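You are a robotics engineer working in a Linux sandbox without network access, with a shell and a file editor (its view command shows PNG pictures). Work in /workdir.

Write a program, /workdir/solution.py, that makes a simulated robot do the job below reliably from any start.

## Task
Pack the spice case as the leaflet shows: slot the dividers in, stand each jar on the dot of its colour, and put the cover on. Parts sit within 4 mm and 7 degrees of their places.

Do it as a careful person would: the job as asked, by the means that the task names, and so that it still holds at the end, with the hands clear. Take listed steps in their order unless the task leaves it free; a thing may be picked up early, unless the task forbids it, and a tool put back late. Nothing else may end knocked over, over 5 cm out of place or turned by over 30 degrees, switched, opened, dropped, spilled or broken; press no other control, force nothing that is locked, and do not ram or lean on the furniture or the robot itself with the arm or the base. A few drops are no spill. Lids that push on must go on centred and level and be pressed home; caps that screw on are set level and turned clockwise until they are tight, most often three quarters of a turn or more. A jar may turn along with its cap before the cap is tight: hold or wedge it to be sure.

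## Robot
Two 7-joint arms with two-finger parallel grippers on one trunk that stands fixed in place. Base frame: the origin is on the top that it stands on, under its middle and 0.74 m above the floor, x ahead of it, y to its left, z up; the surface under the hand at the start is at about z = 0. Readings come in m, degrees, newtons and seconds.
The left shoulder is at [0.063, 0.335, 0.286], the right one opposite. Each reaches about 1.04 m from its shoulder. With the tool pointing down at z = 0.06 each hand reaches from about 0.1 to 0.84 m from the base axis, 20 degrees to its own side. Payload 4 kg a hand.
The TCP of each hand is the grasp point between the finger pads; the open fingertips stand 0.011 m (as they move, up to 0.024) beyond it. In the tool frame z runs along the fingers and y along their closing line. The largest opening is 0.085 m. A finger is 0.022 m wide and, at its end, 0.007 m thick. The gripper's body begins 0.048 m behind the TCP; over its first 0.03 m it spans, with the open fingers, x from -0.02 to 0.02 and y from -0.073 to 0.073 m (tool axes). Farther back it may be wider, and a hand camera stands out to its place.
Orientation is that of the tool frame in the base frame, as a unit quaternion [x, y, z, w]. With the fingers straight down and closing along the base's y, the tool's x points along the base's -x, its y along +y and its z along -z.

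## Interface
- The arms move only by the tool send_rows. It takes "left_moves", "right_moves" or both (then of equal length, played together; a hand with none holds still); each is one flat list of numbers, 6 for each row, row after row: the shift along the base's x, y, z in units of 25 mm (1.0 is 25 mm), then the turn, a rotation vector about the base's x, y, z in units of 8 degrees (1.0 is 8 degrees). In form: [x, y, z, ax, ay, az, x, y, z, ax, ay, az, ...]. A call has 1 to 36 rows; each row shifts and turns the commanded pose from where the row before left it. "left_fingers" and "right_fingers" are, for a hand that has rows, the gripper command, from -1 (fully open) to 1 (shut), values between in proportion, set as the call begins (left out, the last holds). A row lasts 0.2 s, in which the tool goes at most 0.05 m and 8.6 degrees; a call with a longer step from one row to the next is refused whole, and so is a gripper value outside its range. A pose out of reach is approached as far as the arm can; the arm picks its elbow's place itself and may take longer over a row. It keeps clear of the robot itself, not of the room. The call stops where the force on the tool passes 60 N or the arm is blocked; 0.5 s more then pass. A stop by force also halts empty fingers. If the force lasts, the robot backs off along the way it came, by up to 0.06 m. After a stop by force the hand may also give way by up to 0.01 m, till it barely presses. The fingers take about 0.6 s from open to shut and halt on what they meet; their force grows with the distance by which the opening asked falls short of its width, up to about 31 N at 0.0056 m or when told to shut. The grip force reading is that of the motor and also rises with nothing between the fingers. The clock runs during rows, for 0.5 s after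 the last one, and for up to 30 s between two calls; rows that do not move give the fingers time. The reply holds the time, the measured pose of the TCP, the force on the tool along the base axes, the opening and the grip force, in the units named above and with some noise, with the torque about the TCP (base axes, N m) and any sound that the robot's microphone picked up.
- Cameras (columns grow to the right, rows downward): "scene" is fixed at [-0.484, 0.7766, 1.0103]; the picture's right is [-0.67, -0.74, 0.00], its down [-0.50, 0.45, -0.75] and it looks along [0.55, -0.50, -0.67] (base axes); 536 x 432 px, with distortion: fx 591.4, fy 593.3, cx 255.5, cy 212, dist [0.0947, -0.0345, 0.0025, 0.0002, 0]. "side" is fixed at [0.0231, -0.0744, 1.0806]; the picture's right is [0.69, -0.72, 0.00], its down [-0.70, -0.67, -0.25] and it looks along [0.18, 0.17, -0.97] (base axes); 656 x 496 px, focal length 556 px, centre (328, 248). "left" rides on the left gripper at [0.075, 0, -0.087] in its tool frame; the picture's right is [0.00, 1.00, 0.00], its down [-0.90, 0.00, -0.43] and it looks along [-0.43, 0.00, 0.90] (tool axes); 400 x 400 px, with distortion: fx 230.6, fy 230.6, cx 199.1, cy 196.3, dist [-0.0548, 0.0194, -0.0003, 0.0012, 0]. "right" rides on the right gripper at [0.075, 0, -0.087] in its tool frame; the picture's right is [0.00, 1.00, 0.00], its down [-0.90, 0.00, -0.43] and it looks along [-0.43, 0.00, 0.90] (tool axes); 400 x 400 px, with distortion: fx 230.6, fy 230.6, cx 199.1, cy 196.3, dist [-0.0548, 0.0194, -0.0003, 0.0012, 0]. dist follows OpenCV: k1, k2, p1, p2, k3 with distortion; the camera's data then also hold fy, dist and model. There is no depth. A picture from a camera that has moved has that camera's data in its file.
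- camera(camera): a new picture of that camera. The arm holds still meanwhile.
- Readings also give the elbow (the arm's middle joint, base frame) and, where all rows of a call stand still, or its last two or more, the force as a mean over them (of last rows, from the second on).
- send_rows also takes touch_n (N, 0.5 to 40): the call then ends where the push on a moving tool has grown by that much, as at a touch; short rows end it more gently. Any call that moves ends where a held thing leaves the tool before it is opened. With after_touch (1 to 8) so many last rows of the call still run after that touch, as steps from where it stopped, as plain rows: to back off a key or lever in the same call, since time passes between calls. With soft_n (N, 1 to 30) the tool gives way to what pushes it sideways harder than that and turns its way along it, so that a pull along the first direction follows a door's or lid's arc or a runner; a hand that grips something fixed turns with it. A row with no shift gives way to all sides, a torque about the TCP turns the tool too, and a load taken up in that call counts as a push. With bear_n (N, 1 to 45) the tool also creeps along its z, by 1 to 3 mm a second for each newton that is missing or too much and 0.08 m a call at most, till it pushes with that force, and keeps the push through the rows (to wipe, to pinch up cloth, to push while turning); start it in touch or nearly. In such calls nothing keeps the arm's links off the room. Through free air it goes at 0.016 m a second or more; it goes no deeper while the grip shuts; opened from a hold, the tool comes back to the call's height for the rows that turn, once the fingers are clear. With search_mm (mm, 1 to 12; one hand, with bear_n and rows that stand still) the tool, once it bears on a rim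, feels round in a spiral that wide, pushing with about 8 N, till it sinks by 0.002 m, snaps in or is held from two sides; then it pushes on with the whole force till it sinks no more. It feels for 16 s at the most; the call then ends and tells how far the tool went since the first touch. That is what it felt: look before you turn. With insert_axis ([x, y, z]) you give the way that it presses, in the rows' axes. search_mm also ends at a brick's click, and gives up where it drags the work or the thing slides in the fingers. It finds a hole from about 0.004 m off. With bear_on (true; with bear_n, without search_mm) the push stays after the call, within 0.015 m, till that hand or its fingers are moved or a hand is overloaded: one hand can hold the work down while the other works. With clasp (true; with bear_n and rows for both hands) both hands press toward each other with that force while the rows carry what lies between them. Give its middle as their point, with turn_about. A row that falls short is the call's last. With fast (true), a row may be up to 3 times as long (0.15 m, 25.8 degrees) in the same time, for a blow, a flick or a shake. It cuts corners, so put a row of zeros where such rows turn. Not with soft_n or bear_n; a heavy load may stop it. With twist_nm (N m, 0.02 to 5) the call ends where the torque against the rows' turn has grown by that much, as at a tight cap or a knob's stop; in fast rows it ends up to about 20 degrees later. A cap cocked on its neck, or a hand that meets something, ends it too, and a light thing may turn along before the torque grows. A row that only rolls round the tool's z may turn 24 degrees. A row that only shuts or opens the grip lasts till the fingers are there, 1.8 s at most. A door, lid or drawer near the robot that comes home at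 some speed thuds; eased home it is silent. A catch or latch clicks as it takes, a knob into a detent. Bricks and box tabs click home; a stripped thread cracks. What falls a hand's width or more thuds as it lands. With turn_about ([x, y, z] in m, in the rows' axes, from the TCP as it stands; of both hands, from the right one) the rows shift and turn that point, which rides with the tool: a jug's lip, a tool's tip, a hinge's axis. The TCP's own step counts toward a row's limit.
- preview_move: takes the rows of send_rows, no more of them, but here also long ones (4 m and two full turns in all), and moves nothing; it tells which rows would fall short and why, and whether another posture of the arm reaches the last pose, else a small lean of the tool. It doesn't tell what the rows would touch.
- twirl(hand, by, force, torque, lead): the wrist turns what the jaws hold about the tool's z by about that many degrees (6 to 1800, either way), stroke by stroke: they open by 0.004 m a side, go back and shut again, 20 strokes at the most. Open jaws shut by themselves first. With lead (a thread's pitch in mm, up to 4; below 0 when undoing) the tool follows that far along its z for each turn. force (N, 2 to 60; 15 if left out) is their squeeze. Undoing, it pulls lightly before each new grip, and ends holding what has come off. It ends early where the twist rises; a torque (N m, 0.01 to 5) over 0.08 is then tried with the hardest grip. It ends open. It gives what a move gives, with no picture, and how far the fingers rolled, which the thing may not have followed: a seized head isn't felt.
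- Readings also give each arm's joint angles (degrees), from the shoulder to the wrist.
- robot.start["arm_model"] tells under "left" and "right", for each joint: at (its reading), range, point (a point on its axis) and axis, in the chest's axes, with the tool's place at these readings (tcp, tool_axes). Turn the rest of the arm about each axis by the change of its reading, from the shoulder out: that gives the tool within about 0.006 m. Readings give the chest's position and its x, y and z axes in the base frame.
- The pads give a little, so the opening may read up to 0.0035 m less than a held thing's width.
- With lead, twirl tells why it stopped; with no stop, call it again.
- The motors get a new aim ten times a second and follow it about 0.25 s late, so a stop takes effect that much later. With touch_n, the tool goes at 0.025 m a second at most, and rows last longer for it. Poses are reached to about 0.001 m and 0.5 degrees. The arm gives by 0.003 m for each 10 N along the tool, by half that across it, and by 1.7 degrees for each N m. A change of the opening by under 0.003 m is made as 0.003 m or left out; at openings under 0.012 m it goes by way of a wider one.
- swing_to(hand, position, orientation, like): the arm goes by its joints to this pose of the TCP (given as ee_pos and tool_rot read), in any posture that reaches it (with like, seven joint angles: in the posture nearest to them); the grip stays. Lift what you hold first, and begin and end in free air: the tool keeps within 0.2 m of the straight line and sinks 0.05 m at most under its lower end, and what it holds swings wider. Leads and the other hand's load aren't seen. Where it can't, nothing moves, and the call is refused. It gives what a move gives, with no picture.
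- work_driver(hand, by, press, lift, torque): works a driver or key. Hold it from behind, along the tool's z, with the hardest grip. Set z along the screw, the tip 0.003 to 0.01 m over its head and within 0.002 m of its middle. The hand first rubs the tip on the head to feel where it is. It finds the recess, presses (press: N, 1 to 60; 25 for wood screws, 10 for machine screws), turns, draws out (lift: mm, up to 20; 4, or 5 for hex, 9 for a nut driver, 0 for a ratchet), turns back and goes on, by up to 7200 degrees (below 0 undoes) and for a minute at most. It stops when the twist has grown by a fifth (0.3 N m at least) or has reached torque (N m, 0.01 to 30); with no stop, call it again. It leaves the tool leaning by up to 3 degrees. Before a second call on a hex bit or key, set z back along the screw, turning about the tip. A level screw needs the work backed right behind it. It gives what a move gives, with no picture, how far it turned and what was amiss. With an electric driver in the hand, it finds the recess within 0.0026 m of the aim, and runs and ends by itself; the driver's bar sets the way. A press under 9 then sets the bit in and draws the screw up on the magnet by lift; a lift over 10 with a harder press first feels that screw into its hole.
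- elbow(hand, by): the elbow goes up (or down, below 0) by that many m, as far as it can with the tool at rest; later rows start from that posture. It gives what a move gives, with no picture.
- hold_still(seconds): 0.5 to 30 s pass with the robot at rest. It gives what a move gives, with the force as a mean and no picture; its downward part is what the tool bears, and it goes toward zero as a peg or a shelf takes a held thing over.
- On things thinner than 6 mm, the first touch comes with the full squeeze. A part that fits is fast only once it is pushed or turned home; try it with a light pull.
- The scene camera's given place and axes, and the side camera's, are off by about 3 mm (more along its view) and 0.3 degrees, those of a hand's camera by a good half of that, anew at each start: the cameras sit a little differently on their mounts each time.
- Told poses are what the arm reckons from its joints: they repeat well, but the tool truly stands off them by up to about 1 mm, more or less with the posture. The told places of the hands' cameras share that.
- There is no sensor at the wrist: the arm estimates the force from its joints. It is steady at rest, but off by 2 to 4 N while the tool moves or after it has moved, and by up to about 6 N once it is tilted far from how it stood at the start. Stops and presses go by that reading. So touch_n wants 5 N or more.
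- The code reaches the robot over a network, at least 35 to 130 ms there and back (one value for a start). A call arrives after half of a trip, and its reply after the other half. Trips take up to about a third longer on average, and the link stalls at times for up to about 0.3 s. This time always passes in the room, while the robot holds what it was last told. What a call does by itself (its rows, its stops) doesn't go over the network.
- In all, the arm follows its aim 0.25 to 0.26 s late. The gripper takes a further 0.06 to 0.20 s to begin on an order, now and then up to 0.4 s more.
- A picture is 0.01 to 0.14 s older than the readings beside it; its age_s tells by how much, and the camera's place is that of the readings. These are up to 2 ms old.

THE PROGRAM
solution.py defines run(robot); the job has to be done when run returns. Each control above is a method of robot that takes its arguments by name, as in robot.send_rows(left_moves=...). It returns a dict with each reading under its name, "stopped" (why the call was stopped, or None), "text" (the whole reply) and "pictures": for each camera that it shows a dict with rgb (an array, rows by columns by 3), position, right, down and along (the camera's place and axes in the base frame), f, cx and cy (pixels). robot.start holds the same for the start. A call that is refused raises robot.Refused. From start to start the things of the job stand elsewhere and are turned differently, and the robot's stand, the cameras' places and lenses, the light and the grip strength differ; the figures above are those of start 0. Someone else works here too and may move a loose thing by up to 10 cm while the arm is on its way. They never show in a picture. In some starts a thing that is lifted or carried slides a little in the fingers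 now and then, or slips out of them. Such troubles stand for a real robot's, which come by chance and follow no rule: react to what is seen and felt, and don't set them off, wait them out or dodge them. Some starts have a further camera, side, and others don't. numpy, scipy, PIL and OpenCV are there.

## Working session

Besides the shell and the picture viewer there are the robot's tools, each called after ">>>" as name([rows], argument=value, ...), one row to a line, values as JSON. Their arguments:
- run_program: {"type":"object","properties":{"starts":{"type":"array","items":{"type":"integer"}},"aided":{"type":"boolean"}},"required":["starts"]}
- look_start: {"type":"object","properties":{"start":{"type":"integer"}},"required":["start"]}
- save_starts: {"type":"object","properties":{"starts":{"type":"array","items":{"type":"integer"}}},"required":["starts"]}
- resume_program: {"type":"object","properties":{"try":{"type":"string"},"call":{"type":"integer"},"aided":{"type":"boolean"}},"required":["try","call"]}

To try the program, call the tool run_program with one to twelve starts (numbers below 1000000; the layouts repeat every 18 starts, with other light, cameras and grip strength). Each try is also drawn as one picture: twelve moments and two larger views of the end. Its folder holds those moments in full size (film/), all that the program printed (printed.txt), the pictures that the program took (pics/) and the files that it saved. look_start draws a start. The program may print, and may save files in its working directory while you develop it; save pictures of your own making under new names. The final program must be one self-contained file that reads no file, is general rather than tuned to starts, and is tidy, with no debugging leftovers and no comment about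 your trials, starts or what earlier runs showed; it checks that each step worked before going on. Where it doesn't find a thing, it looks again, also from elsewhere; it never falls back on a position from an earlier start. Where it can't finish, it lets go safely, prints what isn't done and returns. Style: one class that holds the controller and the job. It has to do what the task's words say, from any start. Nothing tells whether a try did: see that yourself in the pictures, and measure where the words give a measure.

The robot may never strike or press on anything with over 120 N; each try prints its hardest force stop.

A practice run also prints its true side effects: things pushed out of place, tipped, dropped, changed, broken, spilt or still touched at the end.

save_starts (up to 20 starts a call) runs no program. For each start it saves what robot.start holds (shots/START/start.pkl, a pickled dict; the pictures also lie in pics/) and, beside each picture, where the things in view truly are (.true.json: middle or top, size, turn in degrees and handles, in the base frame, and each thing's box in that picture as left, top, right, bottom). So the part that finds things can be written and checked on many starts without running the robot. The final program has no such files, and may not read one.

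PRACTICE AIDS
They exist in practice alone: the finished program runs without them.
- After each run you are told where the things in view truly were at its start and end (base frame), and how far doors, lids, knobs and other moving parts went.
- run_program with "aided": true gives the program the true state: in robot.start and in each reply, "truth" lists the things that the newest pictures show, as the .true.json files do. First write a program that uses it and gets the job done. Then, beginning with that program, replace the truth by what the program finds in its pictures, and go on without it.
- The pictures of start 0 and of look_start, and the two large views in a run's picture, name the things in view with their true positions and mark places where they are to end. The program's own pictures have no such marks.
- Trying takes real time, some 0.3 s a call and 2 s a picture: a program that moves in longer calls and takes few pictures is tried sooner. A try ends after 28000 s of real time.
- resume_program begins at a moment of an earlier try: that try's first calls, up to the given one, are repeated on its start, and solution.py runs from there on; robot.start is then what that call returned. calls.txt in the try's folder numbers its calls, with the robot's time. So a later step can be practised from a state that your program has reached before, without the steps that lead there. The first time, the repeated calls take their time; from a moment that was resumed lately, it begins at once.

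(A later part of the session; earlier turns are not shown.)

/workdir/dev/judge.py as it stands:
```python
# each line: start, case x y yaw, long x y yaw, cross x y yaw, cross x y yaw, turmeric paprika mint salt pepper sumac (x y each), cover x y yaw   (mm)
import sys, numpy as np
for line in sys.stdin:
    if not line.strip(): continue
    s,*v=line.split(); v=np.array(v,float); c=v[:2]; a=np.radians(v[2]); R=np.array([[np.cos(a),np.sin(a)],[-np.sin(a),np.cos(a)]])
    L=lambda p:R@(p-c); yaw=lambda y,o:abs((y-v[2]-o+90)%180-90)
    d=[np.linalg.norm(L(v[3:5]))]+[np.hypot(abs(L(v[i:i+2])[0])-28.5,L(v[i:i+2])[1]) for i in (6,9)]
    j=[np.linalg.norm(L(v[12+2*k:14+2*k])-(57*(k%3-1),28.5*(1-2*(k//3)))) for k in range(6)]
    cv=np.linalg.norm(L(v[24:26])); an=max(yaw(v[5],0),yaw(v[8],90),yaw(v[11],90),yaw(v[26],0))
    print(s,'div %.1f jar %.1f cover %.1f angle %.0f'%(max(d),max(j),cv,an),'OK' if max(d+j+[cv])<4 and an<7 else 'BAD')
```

View /workdir/view/c9011.png

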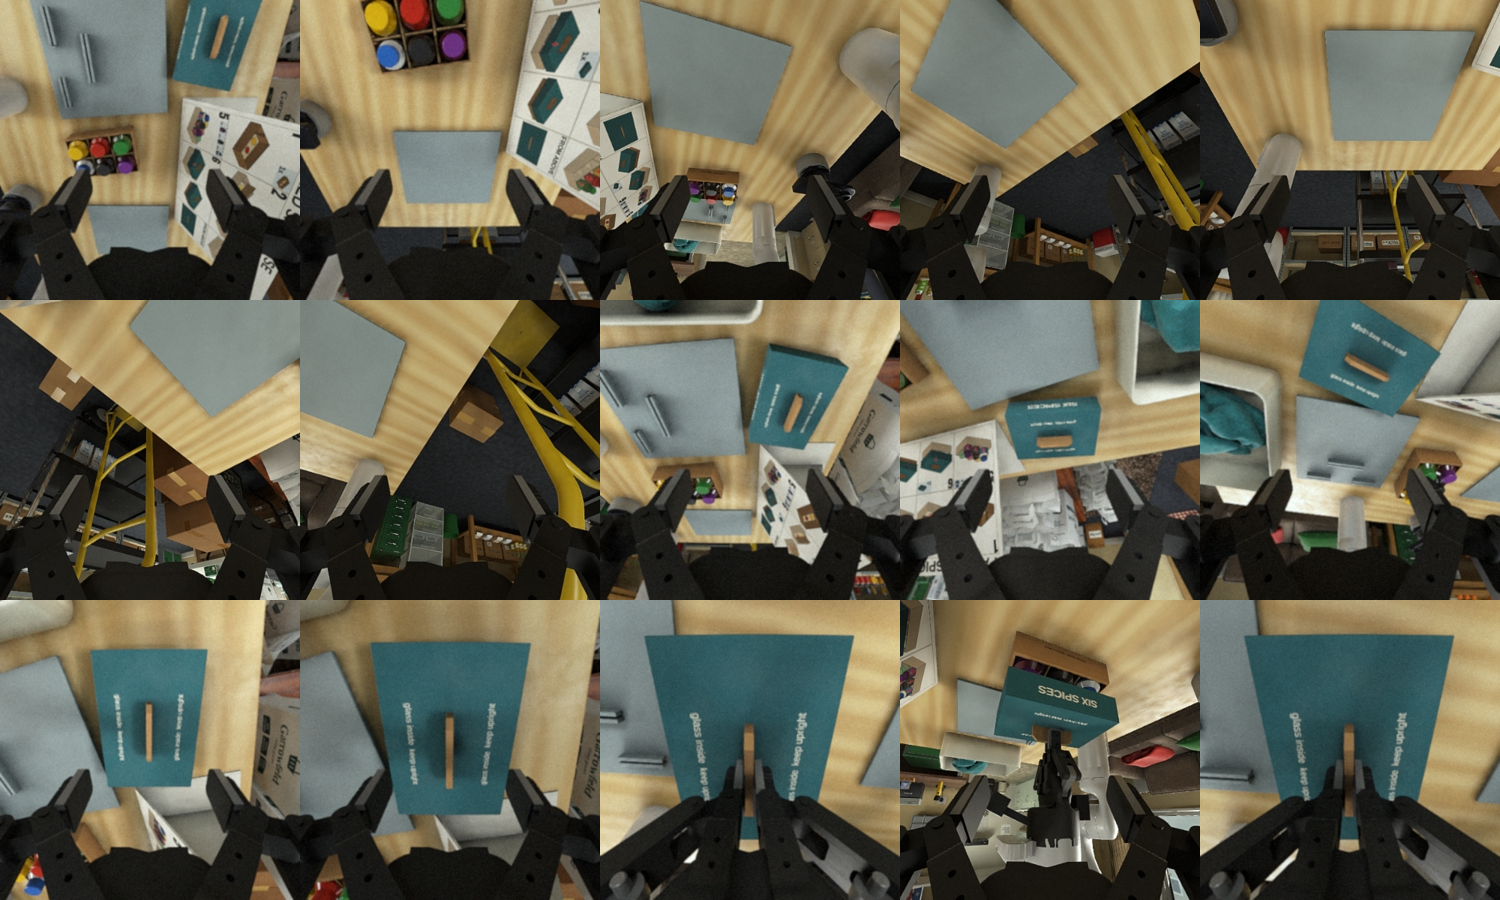

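View /workdir/view/d9004.png

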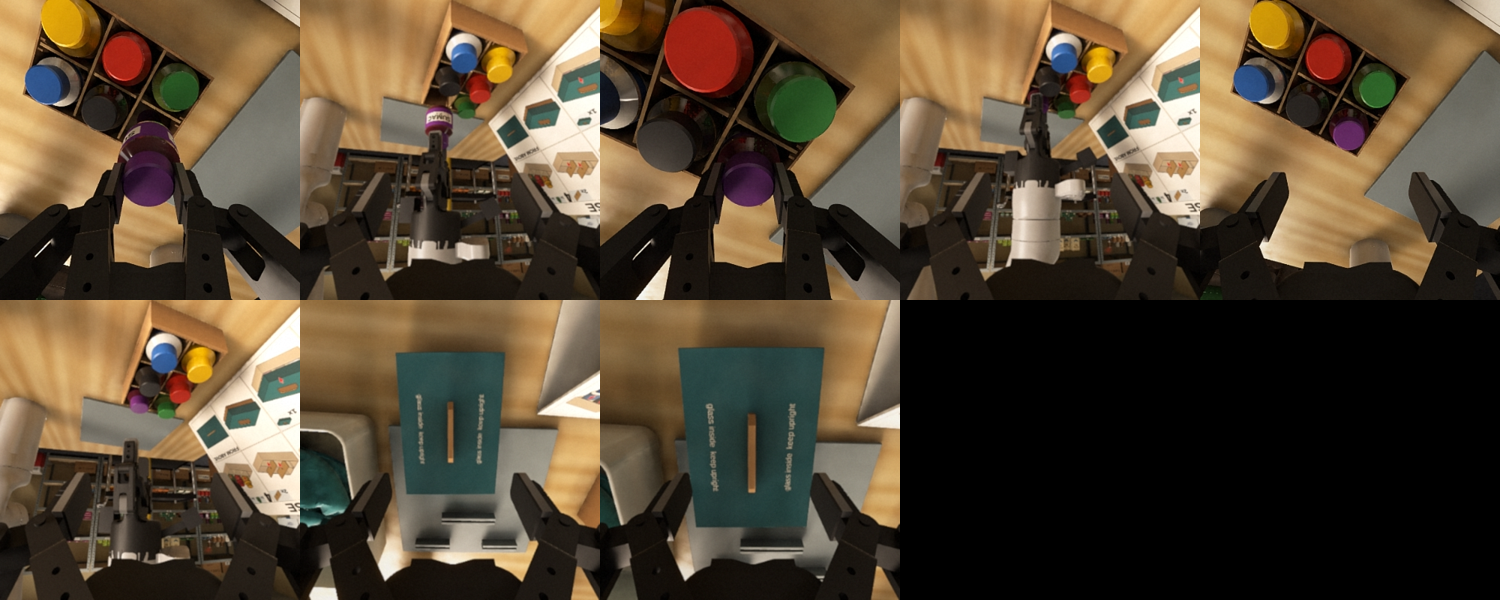

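>>> run_program(starts=[9012,9013,9014,9015,9016,9017])

```text
start 9012: the program ran to its end; ended at 602 s after 400 calls; force stops 0; side effects: none; picture: runs/048_start9012/film.png
truly, at the start (base frame, m): spice case middle [0.303, 0.034, 0.025], turned 5.0 degrees; long divider middle [0.316, 0.317, 0.031], turned -90.0 degrees; cross divider middle [0.246, 0.385, 0.031], turned -90.0 degrees; cross divider middle [0.246, 0.249, 0.031], turned -90.0 degrees; turmeric jar middle [0.471, -0.425, 0.04], turned 176.0 degrees; paprika jar middle [0.219, -0.482, 0.035], turned 54.0 degrees; mint jar middle [0.401, -0.11, 0.039], turned -3.0 degrees; salt jar middle [0.28, -0.246, 0.044], turned 23.0 degrees; pepper jar middle [0.262, -0.101, 0.035], turned 91.0 degrees; sumac jar middle [0.087, -0.065, 0.035], turned -7.0 degrees; spice case cover middle [0.466, 0.367, 0.047], turned 0.0 degrees; spice case leaflet middle [0.605, 0.02, 0.133], turned -90.0 degrees; jar board middle [0.345, -0.27, 0.005], turned -90.0 degrees; divider board middle [0.351, 0.317, 0.013], turned -90.0 degrees
truly, at the end (base frame, m): spice case middle [0.303, 0.034, 0.025], turned 5.0 degrees; long divider middle [0.303, 0.035, 0.026], turned -175.0 degrees; cross divider middle [0.332, 0.038, 0.026], turned -86.0 degrees; cross divider middle [0.275, 0.032, 0.026], turned -85.0 degrees; turmeric jar middle [0.243, 0.057, 0.039], turned -88.0 degrees; paprika jar middle [0.301, 0.063, 0.039], turned -165.0 degrees; mint jar middle [0.357, 0.069, 0.039], turned 32.0 degrees; salt jar middle [0.249, 0.001, 0.039], turned 73.0 degrees; pepper jar middle [0.307, 0.007, 0.039], turned 96.0 degrees; sumac jar middle [0.363, 0.012, 0.039], turned -16.0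 degrees; spice case cover middle [0.304, 0.033, 0.065], turned 6.0 degrees; divider board middle [0.35, 0.317, 0.013], turned -90.0 degrees; jar board middle [0.345, -0.27, 0.005], turned -90.0 degrees; teal t-shirt middle [0.363, 0.604, 0.04], its own corners (two of the hem, then the upper outer ends) [[0.424, 0.63, 0.005], [0.373, 0.583, 0.005], [0.257, 0.616, 0.005], [0.339, 0.644, 0.005]], the middle of its top edge [0.348, 0.623, 0.083], 17% lying open; clothes basket middle [0.345, 0.592, 0.045], turned -90.0 degrees
The case is packed.

start 9013: the program ran to its end; ended at 771 s after 509 calls; force stops 0; side effects: none; picture: runs/048_start9013/film.png
truly, at the start (base frame, m): spice case middle [0.327, 0.107, 0.025], turned -166.0 degrees; long divider middle [0.314, 0.375, 0.031], turned -91.0 degrees; cross divider middle [0.245, 0.444, 0.031], turned -91.0 degrees; cross divider middle [0.243, 0.308, 0.031], turned -91.0 degrees; turmeric jar middle [0.325, -0.094, 0.044], turned -74.0 degrees; paprika jar middle [0.476, -0.419, 0.035], turned 167.0 degrees; mint jar middle [0.1, -0.021, 0.035], turned -33.0 degrees; salt jar middle [0.453, -0.31, 0.044], turned -125.0 degrees; pepper jar middle [0.636, -0.188, 0.035], turned 108.0 degrees; sumac jar middle [0.279, -0.319, 0.044], turned 113.0 degrees; spice case cover middle [0.417, 0.373, 0.047], turned -91.0 degrees; spice case leaflet middle [0.605, 0.07, 0.133], turned -90.0 degrees; divider board middle [0.349, 0.374, 0.013], turned -91.0 degrees; jar board middle [0.345, -0.22, 0.005], turned -90.0 degrees; teal t-shirt middle [0.364, 0.654, 0.04], its own corners (two of the hem, then the upper outer ends) [[0.424, 0.68, 0.005], [0.373, 0.633, 0.005], [0.257, 0.666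, 0.005], [0.339, 0.694, 0.005]], the middle of its top edge [0.348, 0.673, 0.083], 17% lying open; clothes basket middle [0.345, 0.642, 0.045], turned -90.0 degrees
truly, at the end (base frame, m): spice case middle [0.327, 0.107, 0.025], turned -166.0 degrees; long divider middle [0.328, 0.107, 0.026], turned -166.0 degrees; cross divider middle [0.3, 0.1, 0.026], turned 104.0 degrees; cross divider middle [0.356, 0.114, 0.026], turned -76.0 degrees; paprika jar middle [0.336, 0.078, 0.039], turned -134.0 degrees; mint jar middle [0.279, 0.065, 0.039], turned -50.0 degrees; salt jar middle [0.376, 0.148, 0.039], turned -66.0 degrees; pepper jar middle [0.32, 0.136, 0.039], turned 168.0 degrees; sumac jar middle [0.265, 0.121, 0.039], turned -158.0 degrees; spice case cover middle [0.328, 0.106, 0.065], turned -166.0 degrees; divider board middle [0.348, 0.374, 0.013], turned -91.0 degrees; jar board middle [0.345, -0.22, 0.005], turned -90.0 degrees; teal t-shirt middle [0.364, 0.654, 0.04], its own corners (two of the hem, then the upper outer ends) [[0.424, 0.68, 0.005], [0.373, 0.633, 0.005], [0.257, 0.666, 0.005], [0.339, 0.694, 0.005]], the middle of its top edge [0.348, 0.673, 0.083], 17% lying open; clothes basket middle [0.345, 0.642, 0.045], turned -90.0 degrees; spice case leaflet middle [0.605, 0.07, 0.133], turned -90.0 degrees
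The case is packed.

start 9014: the program ran to its end; ended at 731 s after 449 calls; force stops 0; side effects: none; picture: runs/048_start9014/film.png
truly, at the start (base frame, m): spice case middle [0.364, -0.051, 0.025], turned -172.0 degrees; long divider middle [0.301, 0.223, 0.031], turned -89.0 degrees; cross divider middle [0.23, 0.289, 0.031], turned -89.0 degrees; cross divider middle [0.233, 0.153, 0.031], turned -89.0 degrees; turmeric jar middle [0.272, -0.191, 0.035], turned -174.0 degrees; paprika jar middle [0.289, -0.533, 0.044], turned -40.0 degrees; mint jar middle [0.246, -0.365, 0.044], turned 86.0 degrees; salt jar middle [0.412, -0.515, 0.044], turned 67.0 degrees; pepper jar middle [0.363, -0.293, 0.044], turned -144.0 degrees; sumac jar middle [0.205, -0.534, 0.044], turned 173.0 degrees; spice case cover middle [0.487, 0.267, 0.046], turned -16.0 degrees; spice case leaflet middle [0.604, -0.081, 0.133], turned -90.0 degrees; divider board middle [0.336, 0.224, 0.013], turned -89.0 degrees; jar board middle [0.337, -0.407, 0.005], turned -91.0 degrees
truly, at the end (base frame, m): spice case middle [0.365, -0.051, 0.025], turned -172.0 degrees; long divider middle [0.366, -0.051, 0.026], turned -172.0 degrees; cross divider middle [0.394, -0.047, 0.026], turned -82.0 degrees; cross divider middle [0.338, -0.055, 0.026], turned -82.0 degrees; turmeric jar middle [0.426, -0.072, 0.039], turned -166.0 degrees; paprika jar middle [0.369, -0.079, 0.039], turned 43.0 degrees; mint jar middle [0.313, -0.087, 0.039], turned 139.0 degrees; salt jar middle [0.416, -0.015, 0.039], turned 135.0 degrees; pepper jar middle [0.362, -0.022, 0.039], turned -106.0 degrees; sumac jar middle [0.305, -0.029, 0.039], turned -90.0 degrees; spice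 case cover middle [0.365, -0.051, 0.065], turned 7.0 degrees; teal t-shirt middle [0.364, 0.504, 0.04], its own corners (two of the hem, then the upper outer ends) [[0.424, 0.53, 0.005], [0.373, 0.483, 0.005], [0.257, 0.516, 0.005], [0.339, 0.544, 0.005]], the middle of its top edge [0.348, 0.523, 0.083], 17% lying open; jar board middle [0.337, -0.407, 0.005], turned -91.0 degrees; clothes basket middle [0.345, 0.492, 0.045], turned -90.0 degrees; divider board middle [0.335, 0.224, 0.013], turned -89.0 degrees; spice case leaflet middle [0.604, -0.081, 0.133], turned -90.0 degrees
The case is packed.

start 9015: the program ran to its end; ended at 739 s after 475 calls; force stops 0; side effects: none; picture: runs/048_start9015/film.png
truly, at the start (base frame, m): spice case middle [0.309, -0.037, 0.025], turned 90.0 degrees; long divider middle [0.312, 0.25, 0.031], turned -91.0 degrees; cross divider middle [0.243, 0.318, 0.031], turned -91.0 degrees; cross divider middle [0.242, 0.182, 0.031], turned -91.0 degrees; turmeric jar middle [0.333, -0.408, 0.044], turned 147.0 degrees; paprika jar middle [0.194, -0.422, 0.044], turned -153.0 degrees; mint jar middle [0.492, -0.379, 0.04], turned -143.0 degrees; salt jar middle [0.423, -0.458, 0.044], turned 12.0 degrees; pepper jar middle [0.209, -0.204, 0.044], turned -63.0 degrees; sumac jar middle [0.214, -0.291, 0.044], turned 90.0 degrees; spice case cover middle [0.469, 0.292, 0.047], turned -164.0 degrees; jar board middle [0.333, -0.326, 0.005], turned -91.0 degrees; spice case leaflet middle [0.605, -0.03, 0.133], turned -90.0 degrees; divider board middle [0.347, 0.249, 0.013], turned -91.0 degrees
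truly, at the end (base frame, m): spice case middle [0.309, -0.037, 0.025], turned 89.0 degrees; long divider middle [0.309, -0.037, 0.026], turned -91.0 degrees; cross divider middle [0.31, -0.008, 0.026], turned 179.0 degrees; cross divider middle [0.309, -0.066, 0.026], turned 179.0 degrees; turmeric jar middle [0.28, -0.093, 0.039], turned -154.0 degrees; paprika jar middle [0.28, -0.035, 0.039], turned -63.0 degrees; mint jar middle [0.281, 0.021, 0.039], turned -84.0 degrees; salt jar middle [0.336, -0.094, 0.039], turned 71.0 degrees; pepper jar middle [0.338, -0.037, 0.039], turned -49.0 degrees; sumac jar middle [0.338, 0.019, 0.039], turned 118.0 degrees; spice case cover middle [0.309, -0.038, 0.065], turned 89.0 degrees; jar board middle [0.333, -0.326, 0.005], turned -91.0 degrees; divider board middle [0.344, 0.249, 0.013], turned -90.0 degrees; teal t-shirt middle [0.364, 0.554, 0.04], its own corners (two of the hem, then the upper outer ends) [[0.424, 0.58, 0.005], [0.373, 0.533, 0.005], [0.257, 0.566, 0.005], [0.339, 0.594, 0.005]], the middle of its top edge [0.348, 0.573, 0.083], 17% lying open; clothes basket middle [0.345, 0.542, 0.045], turned -90.0 degrees
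The case is packed.

start 9016: the program ran to its end; ended at 734 s after 470 calls; force stops 0; side effects: none; picture: runs/048_start9016/film.png
truly, at the start (base frame, m): spice case middle [0.341, -0.085, 0.025], turned -86.0 degrees; long divider middle [0.301, 0.26, 0.031], turned -85.0 degrees; cross divider middle [0.226, 0.322, 0.031], turned -85.0 degrees; cross divider middle [0.237, 0.187, 0.031], turned -85.0 degrees; turmeric jar middle [0.206, -0.483, 0.044], turned -23.0 degrees; paprika jar middle [0.09, 0.025, 0.035], turned -14.0 degrees; mint jar middle [0.142, -0.396, 0.025], turned 88.0 degrees; salt jar middle [0.459, -0.277, 0.044], turned -91.0 degrees; pepper jar middle [0.443, -0.366, 0.044], turned -174.0 degrees; sumac jar middle [0.015, -0.095, 0.035], turned 153.0 degrees; spice case cover middle [0.454, 0.305, 0.047], turned -77.0 degrees; spice case leaflet middle [0.605, -0.03, 0.133], turned -90.0 degrees; jar board middle [0.337, -0.364, 0.005], turned -90.0 degrees; divider board middle [0.336, 0.263, 0.013], turned -85.0 degrees
truly, at the end (base frame, m): spice case middle [0.341, -0.085, 0.025], turned -86.0 degrees; long divider middle [0.342, -0.085, 0.026], turned -86.0 degrees; cross divider middle [0.343, -0.113, 0.026], turned -177.0 degrees; cross divider middle [0.34, -0.057, 0.026], turned -176.0 degrees; turmeric jar middle [0.366, -0.026, 0.039], turned 41.0 degrees; paprika jar middle [0.37, -0.083, 0.039], turned -10.0 degrees; mint jar middle [0.372, -0.14, 0.039], turned 144.0 degrees; salt jar middle [0.309, -0.029, 0.039], turned -58.0 degrees; pepper jar middle [0.313, -0.087, 0.039], turned -126.0 degrees; sumac jar middle [0.317, -0.144, 0.039], turned 67.0 degrees; spice case cover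 middle [0.341, -0.084, 0.065], turned -86.0 degrees; jar board middle [0.337, -0.364, 0.005], turned -90.0 degrees; divider board middle [0.336, 0.263, 0.013], turned -85.0 degrees; teal t-shirt middle [0.364, 0.554, 0.04], its own corners (two of the hem, then the upper outer ends) [[0.424, 0.58, 0.005], [0.373, 0.533, 0.005], [0.257, 0.566, 0.005], [0.339, 0.594, 0.005]], the middle of its top edge [0.348, 0.573, 0.083], 17% lying open; clothes basket middle [0.345, 0.542, 0.045], turned -90.0 degrees
The case is packed.

start 9017: the program ran to its end; ended at 643 s after 414 calls; force stops 0; side effects: none; picture: runs/048_start9017/film.png
truly, at the start (base frame, m): spice case middle [0.306, -0.009, 0.025], turned -95.0 degrees; long divider middle [0.307, 0.312, 0.031], turned -88.0 degrees; cross divider middle [0.235, 0.378, 0.031], turned -88.0 degrees; cross divider middle [0.239, 0.242, 0.031], turned -88.0 degrees; turmeric jar middle [0.187, -0.135, 0.04], turned -87.0 degrees; paprika jar middle [0.405, -0.28, 0.044], turned 30.0 degrees; mint jar middle [0.153, -0.334, 0.041], turned 122.0 degrees; salt jar middle [0.345, -0.419, 0.044], turned 35.0 degrees; pepper jar middle [0.286, -0.182, 0.044], turned 74.0 degrees; sumac jar middle [0.357, -0.158, 0.044], turned -84.0 degrees; spice case cover middle [0.408, 0.342, 0.047], turned -89.0 degrees; spice case leaflet middle [0.604, 0.044, 0.133], turned -89.0 degrees; divider board middle [0.342, 0.313, 0.013], turned -88.0 degrees; jar board middle [0.308, -0.291, 0.005], turned -91.0 degrees
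truly, at the end (base frame, m): spice case middle [0.305, -0.009, 0.025], turned -95.0 degrees; long divider middle [0.305, -0.009, 0.026], turned -95.0 degrees; cross divider middle [0.307, 0.019, 0.026], turned 175.0 degrees; cross divider middle [0.303, -0.038, 0.026], turned 175.0 degrees; turmeric jar middle [0.338, 0.045, 0.039], turned -106.0 degrees; paprika jar middle [0.333, -0.012, 0.039], turned 71.0 degrees; mint jar middle [0.328, -0.069, 0.039], turned 60.0 degrees; salt jar middle [0.282, 0.05, 0.039], turned 106.0 degrees; pepper jar middle [0.278, -0.007, 0.039], turned 69.0 degrees; sumac jar middle [0.273, -0.064, 0.039], turned -88.0 degrees; spice case cover middle [0.306, -0.008, 0.065], turned -95.0 degrees; divider board middle [0.341, 0.313, 0.013], turned -88.0 degrees; jar board middle [0.308, -0.291, 0.005], turned -91.0 degrees; teal t-shirt middle [0.364, 0.604, 0.04], its own corners (two of the hem, then the upper outer ends) [[0.424, 0.63, 0.005], [0.373, 0.583, 0.005], [0.257, 0.616, 0.005], [0.339, 0.644, 0.005]], the middle of its top edge [0.348, 0.623, 0.083], 17% lying open; clothes basket middle [0.345, 0.592, 0.045], turned -90.0 degrees
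The case is packed.
```

```bash
cd /workdir; python dev/judge.py <<'E'
9012 303 34 5 303 35 -175 332 38 -86 275 32 -85 243 57 301 63 357 69 249 1 307 7 363 12 304 33 6
9013 327 107 -166 328 107 -166 300 100 104 356 114 -76 nan nan 336 78 279 65 376 148 320 136 265 121 328 106 -166
9014 365 -51 -172 366 -51 -172 394 -47 -82 338 -55 -82 426 -72 369 -79 313 -87 416 -15 362 -22 305 -29 365 -51 7
9015 309 -37 89 309 -37 -91 310 -8 179 309 -66 179 280 -93 280 -35 281 21 336 -94 338 -37 338 19 309 -38 89
9016 341 -85 -86 342 -85 -86 343 -113 -177 340 -57 -176 366 -26 370 -83 372 -140 309 -29 313 -87 317 -144 341 -84 -86
9017 305 -9 -95 305 -9 -95 307 19 175 303 -38 175 338 45 333 -12 328 -69 282 50 278 -7 273 -64 306 -8 -95
E
for r in runs/048_*; do echo $r $(grep hold_still $r/calls.txt | tr '\n' ';'); done; python - <<'E'
from PIL import Image
import glob,os
def sheet(fs,out,n=4,s=380):
    W=Image.new('RGB',(n*s,s*((len(fs)+n-1)//n)))
    for i,x in enumerate(fs): W.paste(Image.open(x).resize((s,s)),(i%n*s,i//n*s))
    W.save(out); print([os.path.basename(x) for x in fs])
f=sorted(glob.glob('/workdir/runs/048_start9013/pics/*.png'))
sheet(f[-16:-4],'/workdir/view/c9013.png')
E
cmp solution.py dev/final_v12.py && echo same
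```

```text
9012 div 1.6 jar 2.1 cover 1.4 angle 1 OK
9013 div 1.4 jar nan cover 1.4 angle 0 OK
9014 div 1.2 jar 1.8 cover 0.0 angle 1 OK
9015 div 0.7 jar 1.6 cover 1.0 angle 0 OK
9016 div 1.1 jar 1.4 cover 1.0 angle 1 OK
9017 div 0.8 jar 1.5 cover 1.4 angle 0 OK
runs/048_start9012
runs/048_start9013
runs/048_start9014
runs/048_start9015 115 199.0 s hold_still;
runs/048_start9016
runs/048_start9017
['506_right.png', '507_left.png', '512_right.png', '513_left.png', '517_right.png', '518_left.png', '524_left.png', '527_left.png', '539_left.png', '540_right.png', '545_left.png', '546_right.png']
same
```

View /workdir/view/c9013.png

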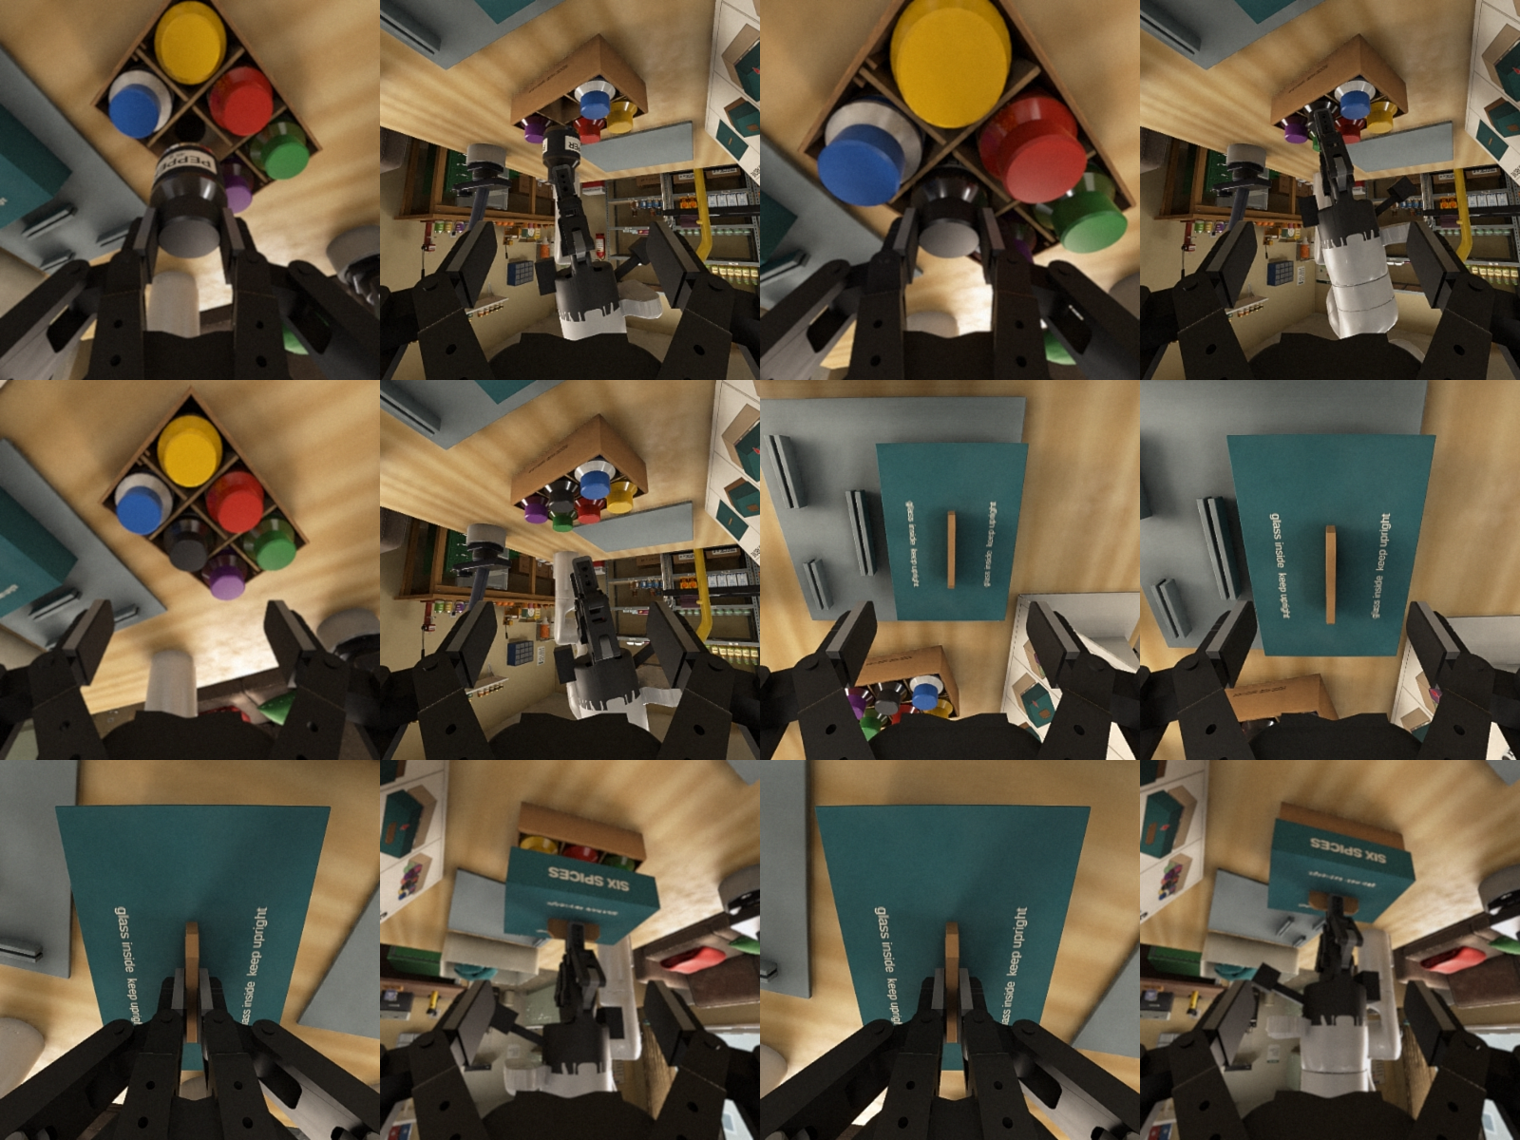

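```bash
cd /workdir; cat dev/judge.py; python - <<'E'
import numpy as np
c=np.array([327,107.]);a=np.radians(-166);R=np.array([[np.cos(a),np.sin(a)],[-np.sin(a),np.cos(a)]])
for n,p,cell in [('paprika',(336,78),(0,28.5)),('mint',(279,65),(57,28.5)),('salt',(376,148),(-57,-28.5)),('pepper',(320,136),(0,-28.5)),('sumac',(265,121),(57,-28.5))]:
    print(n,np.round(np.linalg.norm(R@(np.array(p)-c)-cell),1))
E
grep -c "" solution.py; grep -c "^class " solution.py; grep -nE "#" solution.py | grep -iE "start [0-9]|trial|earlier|debug|todo"
```

```text
# each line: start, case x y yaw, long x y yaw, cross x y yaw, cross x y yaw, turmeric paprika mint salt pepper sumac (x y each), cover x y yaw   (mm)
import sys, numpy as np
for line in sys.stdin:
    if not line.strip(): continue
    s,*v=line.split(); v=np.array(v,float); c=v[:2]; a=np.radians(v[2]); R=np.array([[np.cos(a),np.sin(a)],[-np.sin(a),np.cos(a)]])
    L=lambda p:R@(p-c); yaw=lambda y,o:abs((y-v[2]-o+90)%180-90)
    d=[np.linalg.norm(L(v[3:5]))]+[np.hypot(abs(L(v[i:i+2])[0])-28.5,L(v[i:i+2])[1]) for i in (6,9)]
    j=[np.linalg.norm(L(v[12+2*k:14+2*k])-(57*(k%3-1),28.5*(1-2*(k//3)))) for k in range(6)]
    cv=np.linalg.norm(L(v[24:26])); an=max(yaw(v[5],0),yaw(v[8],90),yaw(v[11],90),yaw(v[26],0))
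    print(s,'div %.1f jar %.1f cover %.1f angle %.0f'%(max(d),max(j),cv,an),'OK' if max(d+j+[cv])<4 and an<7 else 'BAD')
paprika 2.5
mint 0.7
salt 0.7
pepper 1.4
sumac 0.2
1827
1
```

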